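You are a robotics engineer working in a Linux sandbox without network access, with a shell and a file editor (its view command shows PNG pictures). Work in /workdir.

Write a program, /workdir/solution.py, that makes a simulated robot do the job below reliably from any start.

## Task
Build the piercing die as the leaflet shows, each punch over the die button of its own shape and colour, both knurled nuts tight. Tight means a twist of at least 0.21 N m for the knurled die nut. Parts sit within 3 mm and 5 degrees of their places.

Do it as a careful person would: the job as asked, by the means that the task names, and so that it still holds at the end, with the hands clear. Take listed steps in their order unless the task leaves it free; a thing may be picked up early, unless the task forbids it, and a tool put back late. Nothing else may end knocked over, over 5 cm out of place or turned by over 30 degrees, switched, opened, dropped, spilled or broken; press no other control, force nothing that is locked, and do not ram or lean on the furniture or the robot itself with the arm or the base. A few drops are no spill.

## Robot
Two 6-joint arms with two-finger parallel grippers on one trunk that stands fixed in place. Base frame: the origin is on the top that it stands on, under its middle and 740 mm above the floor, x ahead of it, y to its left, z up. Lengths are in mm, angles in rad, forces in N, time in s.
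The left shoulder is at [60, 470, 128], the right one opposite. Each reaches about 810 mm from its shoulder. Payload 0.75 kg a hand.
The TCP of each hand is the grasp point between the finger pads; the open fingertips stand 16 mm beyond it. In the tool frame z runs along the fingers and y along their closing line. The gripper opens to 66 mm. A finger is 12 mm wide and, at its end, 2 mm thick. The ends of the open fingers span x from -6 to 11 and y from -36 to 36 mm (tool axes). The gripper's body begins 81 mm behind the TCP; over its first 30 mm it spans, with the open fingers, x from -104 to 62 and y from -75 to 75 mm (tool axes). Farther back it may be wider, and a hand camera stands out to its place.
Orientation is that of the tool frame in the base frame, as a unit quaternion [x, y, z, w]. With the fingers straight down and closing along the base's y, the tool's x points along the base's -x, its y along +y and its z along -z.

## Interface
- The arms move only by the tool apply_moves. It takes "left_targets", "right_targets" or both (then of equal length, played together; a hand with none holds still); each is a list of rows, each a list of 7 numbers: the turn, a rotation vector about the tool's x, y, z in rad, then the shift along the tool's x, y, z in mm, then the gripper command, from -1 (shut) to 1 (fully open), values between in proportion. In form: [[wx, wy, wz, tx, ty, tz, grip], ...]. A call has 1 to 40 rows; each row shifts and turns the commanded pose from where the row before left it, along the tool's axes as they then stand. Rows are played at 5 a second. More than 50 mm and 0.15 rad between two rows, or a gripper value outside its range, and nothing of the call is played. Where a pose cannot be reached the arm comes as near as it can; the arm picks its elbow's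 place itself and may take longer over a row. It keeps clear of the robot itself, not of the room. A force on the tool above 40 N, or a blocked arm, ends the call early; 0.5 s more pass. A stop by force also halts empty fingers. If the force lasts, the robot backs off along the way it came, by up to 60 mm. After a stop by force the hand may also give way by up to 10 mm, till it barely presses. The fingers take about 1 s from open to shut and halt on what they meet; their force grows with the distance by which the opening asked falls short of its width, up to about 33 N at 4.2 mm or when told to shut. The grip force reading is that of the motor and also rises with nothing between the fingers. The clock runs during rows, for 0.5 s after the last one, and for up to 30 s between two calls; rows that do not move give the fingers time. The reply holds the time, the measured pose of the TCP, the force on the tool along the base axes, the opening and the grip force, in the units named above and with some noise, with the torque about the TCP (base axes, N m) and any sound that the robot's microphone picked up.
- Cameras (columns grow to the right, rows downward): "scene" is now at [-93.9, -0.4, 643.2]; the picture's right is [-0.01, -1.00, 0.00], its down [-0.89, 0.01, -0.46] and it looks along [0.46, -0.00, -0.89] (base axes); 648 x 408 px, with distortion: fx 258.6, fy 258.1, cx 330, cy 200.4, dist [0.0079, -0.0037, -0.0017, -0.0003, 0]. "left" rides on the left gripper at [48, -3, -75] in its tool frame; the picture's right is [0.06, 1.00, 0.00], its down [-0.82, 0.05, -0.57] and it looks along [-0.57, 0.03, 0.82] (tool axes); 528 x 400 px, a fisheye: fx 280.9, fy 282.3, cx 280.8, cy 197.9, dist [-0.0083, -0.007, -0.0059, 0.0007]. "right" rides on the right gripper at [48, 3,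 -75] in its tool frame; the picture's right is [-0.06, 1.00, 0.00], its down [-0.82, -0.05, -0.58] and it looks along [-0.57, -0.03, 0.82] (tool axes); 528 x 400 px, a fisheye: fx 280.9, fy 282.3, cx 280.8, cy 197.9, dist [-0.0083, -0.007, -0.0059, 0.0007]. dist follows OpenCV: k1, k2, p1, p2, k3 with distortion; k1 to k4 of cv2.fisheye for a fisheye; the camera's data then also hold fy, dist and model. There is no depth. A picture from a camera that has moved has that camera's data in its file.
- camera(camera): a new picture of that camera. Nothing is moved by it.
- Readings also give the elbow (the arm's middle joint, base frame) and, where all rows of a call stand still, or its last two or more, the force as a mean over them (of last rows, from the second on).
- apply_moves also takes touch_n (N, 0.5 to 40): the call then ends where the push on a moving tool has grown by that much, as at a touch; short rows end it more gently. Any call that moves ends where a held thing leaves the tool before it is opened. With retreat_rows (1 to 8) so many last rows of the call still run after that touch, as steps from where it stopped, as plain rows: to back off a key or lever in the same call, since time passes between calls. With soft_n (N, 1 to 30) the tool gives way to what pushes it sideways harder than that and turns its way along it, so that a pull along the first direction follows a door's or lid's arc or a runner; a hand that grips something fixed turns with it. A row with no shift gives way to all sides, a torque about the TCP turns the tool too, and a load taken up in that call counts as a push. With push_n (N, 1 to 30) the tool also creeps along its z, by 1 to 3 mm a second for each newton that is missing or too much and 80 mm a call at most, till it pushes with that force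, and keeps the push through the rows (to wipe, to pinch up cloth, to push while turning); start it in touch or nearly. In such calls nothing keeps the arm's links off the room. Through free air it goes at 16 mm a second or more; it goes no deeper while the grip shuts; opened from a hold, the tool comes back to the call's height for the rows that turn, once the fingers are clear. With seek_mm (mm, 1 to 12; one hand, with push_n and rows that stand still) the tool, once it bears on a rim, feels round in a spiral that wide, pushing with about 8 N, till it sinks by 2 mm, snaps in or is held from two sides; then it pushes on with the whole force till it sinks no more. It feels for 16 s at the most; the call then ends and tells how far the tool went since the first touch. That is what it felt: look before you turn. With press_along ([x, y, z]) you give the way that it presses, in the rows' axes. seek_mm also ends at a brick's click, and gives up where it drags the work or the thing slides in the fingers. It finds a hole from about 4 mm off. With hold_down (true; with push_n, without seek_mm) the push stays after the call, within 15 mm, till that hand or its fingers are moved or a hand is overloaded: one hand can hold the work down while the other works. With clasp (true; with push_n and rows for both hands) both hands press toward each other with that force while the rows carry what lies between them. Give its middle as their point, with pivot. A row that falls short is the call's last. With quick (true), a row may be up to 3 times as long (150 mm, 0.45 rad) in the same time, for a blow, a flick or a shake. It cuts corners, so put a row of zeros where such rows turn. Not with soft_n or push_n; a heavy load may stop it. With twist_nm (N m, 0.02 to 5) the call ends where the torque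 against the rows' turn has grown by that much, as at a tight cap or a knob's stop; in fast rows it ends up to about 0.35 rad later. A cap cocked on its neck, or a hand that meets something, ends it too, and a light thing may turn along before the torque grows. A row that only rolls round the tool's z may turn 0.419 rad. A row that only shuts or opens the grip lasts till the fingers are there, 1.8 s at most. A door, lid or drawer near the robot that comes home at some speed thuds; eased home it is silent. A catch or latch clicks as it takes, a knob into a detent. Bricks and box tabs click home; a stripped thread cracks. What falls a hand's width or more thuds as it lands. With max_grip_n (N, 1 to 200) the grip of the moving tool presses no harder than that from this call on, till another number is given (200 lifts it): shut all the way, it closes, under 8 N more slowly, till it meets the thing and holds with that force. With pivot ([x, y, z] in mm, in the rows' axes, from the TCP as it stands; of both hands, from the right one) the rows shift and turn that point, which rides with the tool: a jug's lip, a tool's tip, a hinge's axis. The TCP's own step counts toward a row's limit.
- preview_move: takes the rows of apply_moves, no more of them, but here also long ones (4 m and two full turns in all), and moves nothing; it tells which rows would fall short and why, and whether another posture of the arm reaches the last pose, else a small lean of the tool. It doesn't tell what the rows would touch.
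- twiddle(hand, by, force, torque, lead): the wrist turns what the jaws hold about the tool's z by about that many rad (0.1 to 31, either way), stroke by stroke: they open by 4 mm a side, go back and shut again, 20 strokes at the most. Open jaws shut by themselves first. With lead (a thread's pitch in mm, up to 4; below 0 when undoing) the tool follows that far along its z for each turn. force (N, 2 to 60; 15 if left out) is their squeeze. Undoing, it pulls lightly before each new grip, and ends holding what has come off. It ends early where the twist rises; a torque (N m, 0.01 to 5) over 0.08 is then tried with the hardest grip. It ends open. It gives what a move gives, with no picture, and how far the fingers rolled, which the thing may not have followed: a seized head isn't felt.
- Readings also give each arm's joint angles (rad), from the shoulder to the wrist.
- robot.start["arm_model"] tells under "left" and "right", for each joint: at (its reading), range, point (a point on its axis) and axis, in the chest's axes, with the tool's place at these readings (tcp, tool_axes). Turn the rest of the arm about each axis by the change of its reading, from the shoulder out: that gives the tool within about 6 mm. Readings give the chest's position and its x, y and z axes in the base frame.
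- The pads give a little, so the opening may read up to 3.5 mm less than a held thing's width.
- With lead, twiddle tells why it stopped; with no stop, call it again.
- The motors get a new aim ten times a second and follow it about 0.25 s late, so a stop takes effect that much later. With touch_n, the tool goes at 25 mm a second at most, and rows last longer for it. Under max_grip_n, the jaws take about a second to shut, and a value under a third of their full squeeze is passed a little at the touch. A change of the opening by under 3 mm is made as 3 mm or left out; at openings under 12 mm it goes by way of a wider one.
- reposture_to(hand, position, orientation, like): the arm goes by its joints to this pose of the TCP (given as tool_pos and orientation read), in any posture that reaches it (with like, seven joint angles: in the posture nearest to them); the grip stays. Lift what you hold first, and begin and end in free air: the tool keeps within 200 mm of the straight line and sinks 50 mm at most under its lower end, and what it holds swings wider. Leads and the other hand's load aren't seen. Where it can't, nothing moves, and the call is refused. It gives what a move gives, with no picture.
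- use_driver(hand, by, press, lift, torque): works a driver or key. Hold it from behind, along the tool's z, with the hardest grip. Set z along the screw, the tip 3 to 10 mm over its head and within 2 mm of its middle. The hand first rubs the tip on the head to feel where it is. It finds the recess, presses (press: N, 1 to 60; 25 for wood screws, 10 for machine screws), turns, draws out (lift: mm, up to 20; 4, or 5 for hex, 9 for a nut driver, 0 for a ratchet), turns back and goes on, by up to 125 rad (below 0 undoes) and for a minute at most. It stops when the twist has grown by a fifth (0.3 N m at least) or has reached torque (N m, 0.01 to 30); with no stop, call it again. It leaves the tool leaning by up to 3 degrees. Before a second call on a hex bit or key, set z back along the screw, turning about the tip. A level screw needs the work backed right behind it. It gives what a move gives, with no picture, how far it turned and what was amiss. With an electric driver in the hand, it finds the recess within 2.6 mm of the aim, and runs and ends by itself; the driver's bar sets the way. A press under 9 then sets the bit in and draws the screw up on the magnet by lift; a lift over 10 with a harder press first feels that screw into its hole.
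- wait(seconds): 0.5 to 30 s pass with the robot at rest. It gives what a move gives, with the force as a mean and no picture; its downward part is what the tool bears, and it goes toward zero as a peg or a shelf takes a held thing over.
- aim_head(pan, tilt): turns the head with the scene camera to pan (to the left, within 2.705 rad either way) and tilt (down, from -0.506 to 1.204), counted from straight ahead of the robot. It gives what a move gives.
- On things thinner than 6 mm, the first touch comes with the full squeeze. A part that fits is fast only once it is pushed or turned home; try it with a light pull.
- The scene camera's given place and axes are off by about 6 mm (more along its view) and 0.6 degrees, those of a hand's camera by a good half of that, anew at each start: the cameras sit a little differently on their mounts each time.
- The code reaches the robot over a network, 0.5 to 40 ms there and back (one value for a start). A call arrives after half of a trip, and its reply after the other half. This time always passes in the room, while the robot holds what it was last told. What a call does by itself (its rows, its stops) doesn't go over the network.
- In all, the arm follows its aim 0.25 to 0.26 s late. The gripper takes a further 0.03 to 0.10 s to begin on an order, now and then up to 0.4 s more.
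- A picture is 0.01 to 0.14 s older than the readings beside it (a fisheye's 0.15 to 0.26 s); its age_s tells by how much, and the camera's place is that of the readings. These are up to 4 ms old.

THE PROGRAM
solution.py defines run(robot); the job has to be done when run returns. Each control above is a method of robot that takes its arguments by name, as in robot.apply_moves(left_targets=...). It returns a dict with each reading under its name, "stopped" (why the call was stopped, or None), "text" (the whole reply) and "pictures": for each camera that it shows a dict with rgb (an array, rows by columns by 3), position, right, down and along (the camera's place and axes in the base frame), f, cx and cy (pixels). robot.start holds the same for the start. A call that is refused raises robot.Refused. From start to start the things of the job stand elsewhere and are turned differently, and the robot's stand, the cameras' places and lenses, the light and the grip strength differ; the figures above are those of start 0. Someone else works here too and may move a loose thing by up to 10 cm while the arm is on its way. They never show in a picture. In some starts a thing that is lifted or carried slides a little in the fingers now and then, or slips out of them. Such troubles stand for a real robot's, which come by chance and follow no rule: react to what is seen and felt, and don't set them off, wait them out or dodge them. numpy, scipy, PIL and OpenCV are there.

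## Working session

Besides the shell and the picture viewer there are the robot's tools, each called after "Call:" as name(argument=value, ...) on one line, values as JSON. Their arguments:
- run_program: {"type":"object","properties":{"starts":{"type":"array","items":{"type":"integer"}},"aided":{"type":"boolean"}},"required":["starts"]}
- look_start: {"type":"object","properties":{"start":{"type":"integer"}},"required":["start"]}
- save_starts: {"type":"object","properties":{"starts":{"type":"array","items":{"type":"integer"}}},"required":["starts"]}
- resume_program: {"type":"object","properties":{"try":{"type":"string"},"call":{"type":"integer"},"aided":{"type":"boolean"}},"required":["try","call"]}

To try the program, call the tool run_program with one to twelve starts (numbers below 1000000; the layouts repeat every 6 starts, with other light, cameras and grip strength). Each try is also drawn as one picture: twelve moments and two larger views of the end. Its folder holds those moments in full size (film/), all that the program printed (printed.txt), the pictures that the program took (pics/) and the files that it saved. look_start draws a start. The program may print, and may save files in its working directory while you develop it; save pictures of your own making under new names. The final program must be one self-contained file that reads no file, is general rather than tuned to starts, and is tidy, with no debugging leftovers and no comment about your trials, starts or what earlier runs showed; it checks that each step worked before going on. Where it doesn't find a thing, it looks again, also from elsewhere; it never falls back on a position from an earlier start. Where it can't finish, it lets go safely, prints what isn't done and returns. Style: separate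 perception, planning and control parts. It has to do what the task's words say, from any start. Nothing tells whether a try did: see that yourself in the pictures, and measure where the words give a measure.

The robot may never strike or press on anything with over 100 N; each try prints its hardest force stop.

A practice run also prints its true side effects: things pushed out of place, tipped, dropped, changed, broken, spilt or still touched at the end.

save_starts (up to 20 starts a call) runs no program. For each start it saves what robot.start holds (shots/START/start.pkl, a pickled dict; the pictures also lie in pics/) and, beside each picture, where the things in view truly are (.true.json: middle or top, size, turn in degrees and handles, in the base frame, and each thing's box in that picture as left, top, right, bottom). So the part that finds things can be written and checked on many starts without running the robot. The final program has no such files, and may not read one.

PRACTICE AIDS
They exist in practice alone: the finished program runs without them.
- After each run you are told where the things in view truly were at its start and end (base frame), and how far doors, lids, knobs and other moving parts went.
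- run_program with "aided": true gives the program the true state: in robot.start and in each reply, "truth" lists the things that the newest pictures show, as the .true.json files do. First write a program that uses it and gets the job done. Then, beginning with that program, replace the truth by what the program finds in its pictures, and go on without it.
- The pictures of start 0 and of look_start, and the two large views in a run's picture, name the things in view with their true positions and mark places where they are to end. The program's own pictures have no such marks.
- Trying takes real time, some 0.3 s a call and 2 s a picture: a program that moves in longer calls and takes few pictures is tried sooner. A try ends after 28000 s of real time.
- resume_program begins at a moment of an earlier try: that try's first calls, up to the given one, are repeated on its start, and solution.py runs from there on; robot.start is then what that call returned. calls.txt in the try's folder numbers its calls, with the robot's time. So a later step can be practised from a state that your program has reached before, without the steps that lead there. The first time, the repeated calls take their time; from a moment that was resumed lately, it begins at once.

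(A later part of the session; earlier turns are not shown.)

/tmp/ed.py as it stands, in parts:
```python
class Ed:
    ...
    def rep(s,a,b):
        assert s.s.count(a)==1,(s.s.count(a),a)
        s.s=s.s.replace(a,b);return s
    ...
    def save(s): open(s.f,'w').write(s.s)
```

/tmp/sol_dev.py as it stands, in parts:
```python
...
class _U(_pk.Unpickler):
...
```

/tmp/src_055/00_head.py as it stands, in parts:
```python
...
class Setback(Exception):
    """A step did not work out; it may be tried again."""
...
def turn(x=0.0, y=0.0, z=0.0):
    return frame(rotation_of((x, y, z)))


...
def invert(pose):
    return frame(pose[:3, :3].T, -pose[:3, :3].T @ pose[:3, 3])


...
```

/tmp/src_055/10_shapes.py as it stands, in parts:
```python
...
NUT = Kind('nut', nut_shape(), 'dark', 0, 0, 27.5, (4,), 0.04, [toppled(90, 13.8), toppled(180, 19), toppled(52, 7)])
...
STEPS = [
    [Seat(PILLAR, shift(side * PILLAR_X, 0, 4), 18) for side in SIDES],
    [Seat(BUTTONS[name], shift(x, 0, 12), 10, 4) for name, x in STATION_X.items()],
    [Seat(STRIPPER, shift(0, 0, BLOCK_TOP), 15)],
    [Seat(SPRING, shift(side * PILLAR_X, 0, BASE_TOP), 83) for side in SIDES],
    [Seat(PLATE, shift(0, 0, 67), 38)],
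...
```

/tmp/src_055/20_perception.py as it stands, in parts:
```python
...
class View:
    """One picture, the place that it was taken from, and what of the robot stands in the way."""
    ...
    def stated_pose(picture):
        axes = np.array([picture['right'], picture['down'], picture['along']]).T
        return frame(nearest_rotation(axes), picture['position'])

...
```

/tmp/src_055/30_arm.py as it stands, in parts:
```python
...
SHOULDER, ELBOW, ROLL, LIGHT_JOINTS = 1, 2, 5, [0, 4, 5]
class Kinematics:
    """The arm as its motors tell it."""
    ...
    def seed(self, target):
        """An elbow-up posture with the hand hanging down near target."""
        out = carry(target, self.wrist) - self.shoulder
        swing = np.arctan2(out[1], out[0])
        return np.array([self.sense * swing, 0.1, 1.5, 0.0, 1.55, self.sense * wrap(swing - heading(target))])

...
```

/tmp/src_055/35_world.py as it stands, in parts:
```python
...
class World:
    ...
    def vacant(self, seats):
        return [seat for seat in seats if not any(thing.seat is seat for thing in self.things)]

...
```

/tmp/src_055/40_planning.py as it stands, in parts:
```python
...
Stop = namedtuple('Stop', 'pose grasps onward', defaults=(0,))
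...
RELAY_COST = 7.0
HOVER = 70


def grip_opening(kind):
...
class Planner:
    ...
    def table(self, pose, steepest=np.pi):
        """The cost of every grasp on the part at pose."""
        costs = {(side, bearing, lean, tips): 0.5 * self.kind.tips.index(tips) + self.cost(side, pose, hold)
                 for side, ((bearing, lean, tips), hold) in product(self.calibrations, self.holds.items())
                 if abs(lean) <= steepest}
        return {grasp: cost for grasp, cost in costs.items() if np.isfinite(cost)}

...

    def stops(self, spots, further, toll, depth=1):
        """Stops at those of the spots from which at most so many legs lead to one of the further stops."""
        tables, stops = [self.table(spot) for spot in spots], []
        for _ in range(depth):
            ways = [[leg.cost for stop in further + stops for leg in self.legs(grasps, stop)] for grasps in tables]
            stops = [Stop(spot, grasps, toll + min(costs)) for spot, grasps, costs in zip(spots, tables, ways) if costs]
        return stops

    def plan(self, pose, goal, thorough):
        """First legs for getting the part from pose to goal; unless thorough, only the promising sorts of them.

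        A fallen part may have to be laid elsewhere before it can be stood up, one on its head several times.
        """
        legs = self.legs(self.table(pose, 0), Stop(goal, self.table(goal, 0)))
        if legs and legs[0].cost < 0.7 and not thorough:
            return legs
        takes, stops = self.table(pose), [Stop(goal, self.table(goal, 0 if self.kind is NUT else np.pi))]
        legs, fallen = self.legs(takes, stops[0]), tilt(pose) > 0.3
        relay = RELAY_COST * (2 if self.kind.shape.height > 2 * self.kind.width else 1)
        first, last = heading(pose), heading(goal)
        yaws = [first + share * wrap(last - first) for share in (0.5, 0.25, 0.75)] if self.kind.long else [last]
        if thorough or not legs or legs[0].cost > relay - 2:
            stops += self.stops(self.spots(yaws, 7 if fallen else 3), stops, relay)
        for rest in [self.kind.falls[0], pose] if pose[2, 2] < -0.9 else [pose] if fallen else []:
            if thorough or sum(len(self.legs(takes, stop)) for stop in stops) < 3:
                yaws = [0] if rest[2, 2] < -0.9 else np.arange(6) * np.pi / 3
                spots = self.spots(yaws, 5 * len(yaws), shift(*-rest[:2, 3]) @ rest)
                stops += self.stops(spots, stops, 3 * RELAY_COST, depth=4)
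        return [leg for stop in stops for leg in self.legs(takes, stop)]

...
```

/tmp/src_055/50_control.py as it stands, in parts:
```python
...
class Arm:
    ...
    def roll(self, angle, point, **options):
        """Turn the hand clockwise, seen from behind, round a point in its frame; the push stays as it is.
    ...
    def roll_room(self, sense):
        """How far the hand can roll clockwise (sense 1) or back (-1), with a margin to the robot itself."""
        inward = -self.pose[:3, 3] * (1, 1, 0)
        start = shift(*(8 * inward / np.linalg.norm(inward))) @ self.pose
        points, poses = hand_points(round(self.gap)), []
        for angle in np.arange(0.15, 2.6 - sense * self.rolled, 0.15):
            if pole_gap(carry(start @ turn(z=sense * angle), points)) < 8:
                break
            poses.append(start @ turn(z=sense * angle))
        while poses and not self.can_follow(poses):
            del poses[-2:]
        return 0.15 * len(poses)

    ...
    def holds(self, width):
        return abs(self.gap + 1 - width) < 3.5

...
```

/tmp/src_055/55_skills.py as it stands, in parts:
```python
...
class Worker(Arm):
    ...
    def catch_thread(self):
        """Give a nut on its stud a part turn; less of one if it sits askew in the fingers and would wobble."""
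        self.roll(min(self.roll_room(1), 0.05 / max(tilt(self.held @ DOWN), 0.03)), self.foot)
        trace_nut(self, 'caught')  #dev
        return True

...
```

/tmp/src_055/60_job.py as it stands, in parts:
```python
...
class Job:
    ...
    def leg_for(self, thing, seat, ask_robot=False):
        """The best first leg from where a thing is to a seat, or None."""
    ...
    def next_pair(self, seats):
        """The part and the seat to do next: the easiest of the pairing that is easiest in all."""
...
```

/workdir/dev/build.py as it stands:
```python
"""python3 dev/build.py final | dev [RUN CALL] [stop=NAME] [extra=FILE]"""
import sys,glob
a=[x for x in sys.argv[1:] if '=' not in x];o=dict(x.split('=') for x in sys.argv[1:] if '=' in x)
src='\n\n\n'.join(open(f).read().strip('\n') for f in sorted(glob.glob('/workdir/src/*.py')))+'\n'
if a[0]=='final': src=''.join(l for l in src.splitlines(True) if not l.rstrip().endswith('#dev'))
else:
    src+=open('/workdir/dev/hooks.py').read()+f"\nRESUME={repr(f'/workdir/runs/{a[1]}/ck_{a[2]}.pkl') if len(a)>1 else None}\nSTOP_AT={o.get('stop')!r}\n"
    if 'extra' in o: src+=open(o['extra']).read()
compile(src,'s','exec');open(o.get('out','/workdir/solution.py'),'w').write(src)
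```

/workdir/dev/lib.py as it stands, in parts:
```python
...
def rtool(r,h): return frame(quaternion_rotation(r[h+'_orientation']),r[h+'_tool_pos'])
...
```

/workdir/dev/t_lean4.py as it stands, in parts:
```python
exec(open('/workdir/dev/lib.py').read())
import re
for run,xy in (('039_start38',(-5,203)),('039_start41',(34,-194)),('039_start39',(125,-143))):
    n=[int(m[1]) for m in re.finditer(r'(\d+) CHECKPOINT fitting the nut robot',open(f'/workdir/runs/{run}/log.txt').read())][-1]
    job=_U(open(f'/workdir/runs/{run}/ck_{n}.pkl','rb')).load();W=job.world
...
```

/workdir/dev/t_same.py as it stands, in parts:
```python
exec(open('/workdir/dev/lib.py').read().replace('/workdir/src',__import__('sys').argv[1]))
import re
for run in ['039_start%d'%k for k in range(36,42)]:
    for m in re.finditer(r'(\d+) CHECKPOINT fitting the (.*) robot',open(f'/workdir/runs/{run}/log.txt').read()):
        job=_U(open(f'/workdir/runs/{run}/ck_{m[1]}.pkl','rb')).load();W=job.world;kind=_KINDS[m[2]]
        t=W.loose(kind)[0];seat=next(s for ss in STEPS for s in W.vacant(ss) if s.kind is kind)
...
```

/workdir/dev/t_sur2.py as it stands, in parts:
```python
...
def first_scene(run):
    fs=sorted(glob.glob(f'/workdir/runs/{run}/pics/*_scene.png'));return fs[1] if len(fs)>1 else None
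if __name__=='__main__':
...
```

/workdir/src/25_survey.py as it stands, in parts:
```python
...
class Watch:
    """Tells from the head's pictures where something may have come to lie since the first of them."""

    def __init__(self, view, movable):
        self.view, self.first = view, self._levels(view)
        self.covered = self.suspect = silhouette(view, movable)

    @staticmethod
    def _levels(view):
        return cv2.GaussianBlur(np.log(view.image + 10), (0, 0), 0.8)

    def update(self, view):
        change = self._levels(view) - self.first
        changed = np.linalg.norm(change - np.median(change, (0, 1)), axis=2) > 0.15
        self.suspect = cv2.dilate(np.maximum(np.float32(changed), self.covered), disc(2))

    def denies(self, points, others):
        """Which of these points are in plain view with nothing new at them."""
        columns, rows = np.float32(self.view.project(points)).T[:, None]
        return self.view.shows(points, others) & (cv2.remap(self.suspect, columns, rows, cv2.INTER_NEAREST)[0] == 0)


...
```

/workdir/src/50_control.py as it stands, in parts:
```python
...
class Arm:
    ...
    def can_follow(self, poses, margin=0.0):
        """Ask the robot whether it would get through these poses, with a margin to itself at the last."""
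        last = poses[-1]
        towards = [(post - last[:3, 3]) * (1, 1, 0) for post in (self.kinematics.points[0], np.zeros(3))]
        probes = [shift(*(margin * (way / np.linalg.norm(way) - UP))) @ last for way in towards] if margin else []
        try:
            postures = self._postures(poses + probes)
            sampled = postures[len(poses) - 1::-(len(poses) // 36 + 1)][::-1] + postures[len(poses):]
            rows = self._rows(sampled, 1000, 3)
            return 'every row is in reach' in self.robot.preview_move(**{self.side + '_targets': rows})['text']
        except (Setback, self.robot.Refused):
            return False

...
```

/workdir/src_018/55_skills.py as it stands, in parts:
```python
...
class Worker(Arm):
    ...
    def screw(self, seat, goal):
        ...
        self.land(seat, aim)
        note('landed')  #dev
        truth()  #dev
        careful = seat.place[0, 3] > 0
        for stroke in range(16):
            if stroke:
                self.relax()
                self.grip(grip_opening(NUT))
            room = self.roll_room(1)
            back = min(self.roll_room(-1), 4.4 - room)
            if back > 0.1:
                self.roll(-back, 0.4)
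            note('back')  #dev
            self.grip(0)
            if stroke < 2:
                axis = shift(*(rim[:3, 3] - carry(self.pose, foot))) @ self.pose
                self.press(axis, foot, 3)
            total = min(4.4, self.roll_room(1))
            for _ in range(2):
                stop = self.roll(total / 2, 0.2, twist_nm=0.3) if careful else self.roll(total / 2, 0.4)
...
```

```bash
cd /workdir && python3 - <<'E'
import cv2,numpy as np,json
ims=[]
for n in ['1125_right','1132_right','1136_right','1141_right','1189_right','1196_right','1200_right','1205_right']:
    p='/workdir/runs/055_start81/pics/'+n
    im=cv2.imread(p+'.png')[90:270,180:360];im=np.uint8(255*(im/255)**0.6);im=cv2.resize(im,(360,360),interpolation=cv2.INTER_CUBIC);cv2.putText(im,n,(5,18),0,.6,(0,255,255),2);ims.append(im);j=json.load(open(p+'.json'));print(n,j['position'],j['along'])
cv2.imwrite('/tmp/n81.png',np.vstack([np.hstack(ims[:4]),np.hstack(ims[4:])]))
E
```

```text
1125_right [55.6, -310.8, 95.4] [0.0772, 0.5862, -0.8065]
1132_right [53.2, -310.7, 91.3] [0.0734, 0.5839, -0.8085]
1136_right [141.6, -100.2, 226.8] [0.2037, 0.5562, -0.8057]
1141_right [142.0, -100.1, 210.4] [0.2096, 0.5503, -0.8082]
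1189_right [18.1, -65.6, 95.3] [0.3338, -0.4616, -0.8219]
1196_right [18.3, -66.0, 92.5] [0.3355, -0.464, -0.8198]
1200_right [136.9, 94.2, 245.5] [0.2208, -0.4989, -0.838]
1205_right [142.0, 97.9, 208.5] [0.208, -0.5322, -0.8207]
```

View /tmp/n81.png

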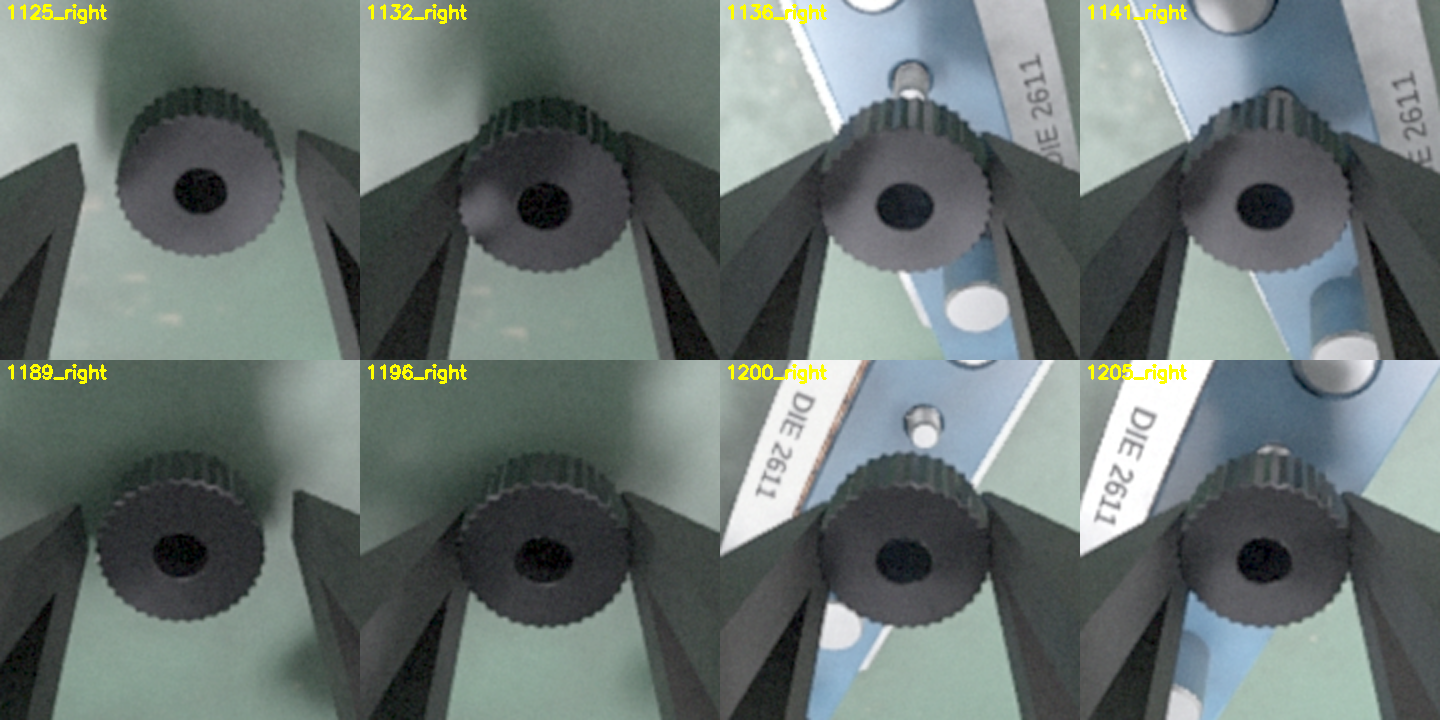

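```bash
cd /workdir && cat > dev/catch.py <<'E'
exec(open('/workdir/dev/lib.py').read())
import os,json
st=pickle.load(open(sorted(_g.glob('/workdir/shots/*/start.pkl'))[0],'rb'));K={s:Kinematics(st,s) for s in('left','right')}
MOUNT={s:invert(rtool(st,s))@View.stated_pose(st['pictures'][s]) for s in K}
for run in sorted(r for r in os.listdir('/workdir/runs') if r[:3] in sys.argv[1:]):
    calls=[l.split() for l in open(f'/workdir/runs/{run}/calls.txt')]
    cams=[int(c[0]) for c in calls if c[3]=='camera']
    pics=sorted((int(p.split('_')[0]),p) for p in os.listdir(f'/workdir/runs/{run}/pics') if p.endswith('png'))[3:]
    out=[]
    for a,b,(n,p) in zip(cams,cams[1:],pics):
        side=p.split('_')[1][:-4]
        if side=='scene' or a<900: continue
        tool=View.stated_pose(json.load(open(f'/workdir/runs/{run}/pics/{p[:-4]}.json')))@invert(MOUNT[side])
        seq=['P' if c[3]=='preview_move' else round(float(c[1])-float(q[1]),1) for q,c in zip(calls[a-1:b-1],calls[a:b-1])]
        if 128<tool[2,3]<150 and 125<tool[0,3]<180 and 14<len(seq)<70 and 'P' not in seq[:9]:
            k=seq.index('P') if 'P' in seq else len(seq)
            out.append(f"{side[0]} {K[side].sense*K[side].seed(tool)[ROLL]:5.2f} "+' '.join(map(str,seq[k-3:k+4])))
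    print(run[:3]+run[9:],*(o.ljust(42) for o in out[-2:]))
E
python3 dev/catch.py 040 052 055
```

```text
04048 l -0.04 1.0 0.9 1.0 P 3.2 0.7 2.2          l  0.17 1.0 1.0 0.9 P 3.1 0.8 1.3         
04049 l -0.02 0.7 1.0 0.9 P 3.2 0.8 1.3          l -1.62 0.9 0.8 0.9 P 3.1 0.8 1.3         
04050 r  0.02 1.0 0.9 0.9 P 3.1 0.7 1.8          l -0.06 0.9 1.0 0.9 P 3.3 0.7 1.3         
04051 r  0.07 0.9 0.9 4.2 P 3.1 0.8 1.3          r -2.50 4.2 0.9 4.1 P 3.2 0.7 1.4         
04052 r  0.07 1.0 0.9 4.1 P 3.1 0.7 1.3          l -0.08 0.7 0.9 1.0 P 3.1 0.7 1.4         
04053 r  1.28 0.9 0.9 0.9 P 2.4 0.7 1.3          r -0.08 0.9 1.0 0.9 P 3.1 0.8 1.3         
04054 l -0.04 1.0 0.9 0.9 P 3.1 0.8 1.3          l -0.35 0.9 0.9 1.0 P 3.1 0.7 2.2         
04055 l -1.37 0.9 1.0 0.9                        l -1.36 0.9 1.0 0.9 P 3.1 0.8 1.3         
04056 r  0.02 0.9 0.9 1.0 P 3.1 0.7 1.7          r  2.43 0.9 0.9 0.9 P 0.9 0.8 1.3         
04057 r  0.08 1.0 0.9 1.0 P 3.2 0.8 1.3          r -2.49 1.0 0.9 0.9 P 3.2 0.7 1.4         
04058 r -0.20 0.9 0.9 4.2 P 3.2 0.8 1.3          l -0.08 0.9 0.9 0.9 P 3.1 0.7 1.3         
04059 r  1.60 0.9 0.9 4.2 P 1.3 0.7 1.3          r -0.09 4.1 0.9 0.9 P 3.3 0.7 1.3         
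05260 l -0.03 0.9 0.9 1.0 P 3.2 0.8 1.3          l -0.07 0.9 1.0 0.9 P 3.1 0.8 1.7         
05261 l  0.22 1.3 1.3 0.7                        l -0.02 0.9 1.0 0.9 P 3.1 0.7 1.3         
05262 r  0.04 1.0 0.9 0.9 P 3.1 0.7 1.8          r  2.44 0.9 0.9 0.9 P 0.9 0.7 1.8         
05263 r  0.06 0.9 0.9 0.9 P 3.1 0.7 1.3          r -2.50 0.8 1.0 0.9 P 3.1 0.8 1.3         
05264 r  1.38 4.1 1.0 4.1 P 2.3 0.7 1.4          l -0.06 0.9 0.9 1.0 P 3.2 0.7 1.3         
05265 r  1.80 0.9 0.9 4.1 P 1.7 0.7 1.4          r -0.09 0.9 0.9 4.1 P 3.1 0.8 1.3         
05266 l -1.39 1.8 0.9 0.9                        l -1.39 1.0 0.9 0.9 P 3.2 0.7 1.8         
05267 l -0.03 0.9 0.9 4.1 P 3.1 0.7 1.3          l -0.08 0.9 0.9 4.1 P 3.1 0.7 1.3         
05268 r  0.02 0.9 0.9 0.9 P 3.1 0.7 1.7          r -2.53 0.9 0.9 4.1 P 3.1 0.7 1.7         
05269 r  0.08 0.9 1.0 0.9 P 3.2 0.7 1.3          r -2.50 1.0 0.9 4.2 P 3.2 0.7 1.4         
05270 r  0.05 1.0 0.9 4.3 P 3.2 0.7 1.4          l -0.10 1.0 0.9 4.2 P 3.1 0.8 1.3         
05271 r  1.01 1.0 0.9 1.0 P 3.0 0.7 1.4          r -0.09 1.0 0.9 1.0 P 3.2 0.7 1.4         
05572 l -0.61 0.9 0.9 0.9                        l -0.62 4.1 0.9 4.1 P 3.1 0.7 1.3         
05573 l -0.01 0.9 0.9 1.0 P 3.1 0.8 1.3          l -1.37 1.0 0.9 0.9 P 3.1 0.7 1.3         
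05574 r  0.02 1.0 0.9 0.9 P 3.1 0.8 1.8          l -0.06 0.8 0.9 0.9 P 3.1 0.7 1.4         
05575 r  0.08 0.9 0.9 0.9 P 3.1 0.7 1.3          r -2.50 0.9 0.9 0.9 P 3.1 0.7 1.3         
05576 r  0.07 0.9 1.0 0.9 P 3.3 0.7 1.3          l -0.09 0.9 1.0 0.9 P 3.2 0.7 1.3         
05577 r -0.09 0.9 1.0 0.9 P 3.2 0.7 1.4          l -0.09 1.0 0.9 0.9 P 3.1 0.8 1.3         
05578 l -0.03 0.9 0.9 0.9 P 3.1 0.7 1.3          l -0.34 0.9 0.9 0.9 P 3.2 0.7 1.7         
05579 l -0.02 0.9 4.1 1.0 P 3.2 0.8 1.3          l -0.07 1.0 0.9 4.1 P 3.1 0.7 1.3         
05580 r  0.03 0.9 1.0 0.9 P 3.2 0.7 1.3          r -2.54 1.0 0.9 0.9 P 3.2 0.7 1.3         
05581 r  0.08 0.9 1.1 4.1 P 3.1 0.7 1.4          r  2.48 1.4 1.9 2.1 P 5.6 P 5.4           
05582 r  0.06 1.0 0.9 1.0 P 3.2 0.7 1.8          l -0.08 0.9 1.0 0.9 P 3.2 0.7 1.4         
05583 r -0.09 0.9 0.9 1.0                        r -0.09 0.9 0.9 0.9 P 3.1 0.7 1.3         
```

```bash
cd /workdir/dev && python3 - <<'E'
from ed import Ed
Ed('40_planning.py').rep("""HOVER = 70
""","""HOVER = 70
ROLL_RANGE, FIRST_TURN = 2.6, 1.0
""").rep('''    def stops(self, spots,''','''    def last_stop(self, goal, steepest=np.pi):
        """The stop at the part's seat.  A nut is held along its axis there, with roll to spare for its first turn."""
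        def can_turn(side, *grasp):
            kinematics = self.calibrations[side].kinematics
            return kinematics.sense * kinematics.seed(goal @ self.holds[grasp])[ROLL] < ROLL_RANGE - FIRST_TURN

        if self.kind is NUT:
            return Stop(goal, {grasp: cost for grasp, cost in self.table(goal, 0).items() if can_turn(*grasp)})
        return Stop(goal, self.table(goal, steepest))

    def stops(self, spots,''').rep("Stop(goal, self.table(goal, 0)))","self.last_stop(goal, 0))").rep("[Stop(goal, self.table(goal, 0 if self.kind is NUT else np.pi))]","[self.last_stop(goal)]").save()
Ed('50_control.py').rep("2.6 - sense * self.rolled","ROLL_RANGE - sense * self.rolled").save()
Ed('55_skills.py').rep("""        self.roll(min(self.roll_room(1), 0.05""","""        room = self.roll_room(1)
        if room < FIRST_TURN / 4:
            raise Setback('there is no room to start the nut on its thread')
        self.roll(min(room, 0.05""").save()
E
cat > t_nutroll.py <<'E'
exec(open('/workdir/dev/lib.py').read().replace('/workdir/src',__import__('sys').argv[1]))
import re
for run in ['039_start%d'%k for k in range(36,48)]+['038_start%d'%k for k in (1004,1031,1057,1060,2001,2016)]:
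    out=[]
    for m in re.finditer(r'(\d+) CHECKPOINT fitting the nut robot',open(f'/workdir/runs/{run}/log.txt').read()):
        job=_U(open(f'/workdir/runs/{run}/ck_{m[1]}.pkl','rb')).load();W=job.world
        if any(t.lost for t in W.things): continue
        t,seat=job.next_pair(W.vacant(STEPS[-1]));leg=job.leg_for(t,seat);K=job.arms[leg.side].kinematics
        out.append(f"{leg.side[0]} {K.sense*K.seed(leg.goal@leg.hold)[ROLL]:5.2f} {'F' if leg.final else 'r'} {leg.cost:4.1f}")
    print(run[9:].ljust(4),*out,sep=' | ')
E
cd /workdir; (OMP_NUM_THREADS=1 python3 dev/t_nutroll.py /tmp/src_055 > /tmp/r0.txt 2>&1 & OMP_NUM_THREADS=1 python3 dev/t_nutroll.py /workdir/src > /tmp/r1.txt 2>&1; wait); paste /tmp/r0.txt /tmp/r1.txt; python3 dev/t_same.py /workdir/src > /tmp/s1.txt 2>&1; diff /tmp/s0.txt /tmp/s1.txt | cut -c1-60
```

```text
36   | l -0.03 F  0.0 | l -1.39 F  0.3	36   | l -0.03 F  0.0 | l -1.39 F  0.3
37   | l -0.03 F  0.0 | l -0.60 F  0.1	37   | l -0.03 F  0.0 | l -0.60 F  0.1
38   | r  0.05 F  2.6 | r  2.71 F  5.3	38   | r  0.05 F  2.6 | r -2.52 F  5.3
39   | r  0.00 F  0.0 | r -2.56 F  4.4	39   | r  0.00 F  0.0 | r -2.56 F  4.4
40   | r  0.06 F  0.1 | r  1.89 r 15.6	40   | r  0.06 F  0.1 | r  1.89 r 15.6
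41   | r  1.08 F  0.2 | r -0.03 F  8.5	41   | r  1.08 F  0.2 | r -0.03 F  8.5
42   | l -0.04 F  0.0 | l -0.88 F  0.2	42   | l -0.04 F  0.0 | l -0.88 F  0.2
43   | l -0.07 F  0.0 | l -0.89 F  0.2	43   | l -0.07 F  0.0 | l -0.89 F  0.2
44   | r  0.03 F  1.7 | r  1.61 r 12.5	44   | r  0.03 F  1.7 | r  1.61 r 12.5
45   | r  0.02 F  0.0 | r -2.54 F  2.5	45   | r  0.02 F  0.0 | r -2.54 F  2.5
46   | r  0.05 F  0.0 | r -0.18 r 13.9	46   | r  0.05 F  0.0 | r -0.18 r 13.9
47   | r  1.60 F  0.3 | r -0.03 F  9.8	47   | r  1.34 F  0.3 | r -0.03 F  9.8
1004 | r -2.54 F  3.5 | r  0.02 F  4.3	1004 | r -2.54 F  3.5 | r  0.02 F  4.3
1031 | r  0.01 F  0.0 | r  0.01 F  7.5	1031 | r  1.37 F  0.4 | r  0.01 F  7.5
1057 | l -0.03 F  0.0 | l -0.09 F  0.1	1057 | l -0.03 F  0.0 | l -0.09 F  0.1
1060 | r  0.04 F  0.0 | r -0.20 r 13.9	1060 | r  0.04 F  0.0 | r -0.20 r 13.9
2001 | r  0.04 F  0.0 | r -2.53 F  4.8	2001 | r  0.04 F  0.0 | r -2.53 F  4.8
2016 | l -0.06 F  0.0 | l -0.63 F  0.1	2016 | l -0.06 F  0.0 | l -0.63 F  0.1
45,46c45,46
< 039_start38 1164 nut ('right', True, array([ 151.59,   61.
< 039_start38 1227 nut ('right', True, array([ 151.59,   61.
---
> 039_start38 1164 nut ('right', True, array([151.59,  61.29
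> 039_start38 1227 nut ('right', True, array([151.59,  61.29
```

```bash
cd /workdir && python3 dev/build.py final && awk 'length>120{print FILENAME": "FNR}' solution.py; grep -n "trace_\|#dev\|checkpoint\|open(" solution.py; diff /tmp/solution_055.py solution.py; python3 -c "import solution" && cp solution.py /tmp/solution_056.py; rm -rf /tmp/src_056; cp -r src /tmp/src_056
```

```text
1598a1599
> ROLL_RANGE, FIRST_TURN = 2.6, 1.0
1738a1740,1749
>     def last_stop(self, goal, steepest=np.pi):
>         """The stop at the part's seat.  A nut is held along its axis there, with roll to spare for its first turn."""
>         def can_turn(side, *grasp):
>             kinematics = self.calibrations[side].kinematics
>             return kinematics.sense * kinematics.seed(goal @ self.holds[grasp])[ROLL] < ROLL_RANGE - FIRST_TURN
> 
>         if self.kind is NUT:
>             return Stop(goal, {grasp: cost for grasp, cost in self.table(goal, 0).items() if can_turn(*grasp)})
>         return Stop(goal, self.table(goal, steepest))
> 
1752c1763
<         legs = self.legs(self.table(pose, 0), Stop(goal, self.table(goal, 0)))
---
>         legs = self.legs(self.table(pose, 0), self.last_stop(goal, 0))
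1755c1766
<         takes, stops = self.table(pose), [Stop(goal, self.table(goal, 0 if self.kind is NUT else np.pi))]
---
>         takes, stops = self.table(pose), [self.last_stop(goal)]
2063c2074
<         for angle in np.arange(0.15, 2.6 - sense * self.rolled, 0.15):
---
>         for angle in np.arange(0.15, ROLL_RANGE - sense * self.rolled, 0.15):
2385c2396,2399
<         self.roll(min(self.roll_room(1), 0.05 / max(tilt(self.held @ DOWN), 0.03)), self.foot)
---
>         room = self.roll_room(1)
>         if room < FIRST_TURN / 4:
>             raise Setback('there is no room to start the nut on its thread')
>         self.roll(min(room, 0.05 / max(tilt(self.held @ DOWN), 0.03)), self.foot)
```

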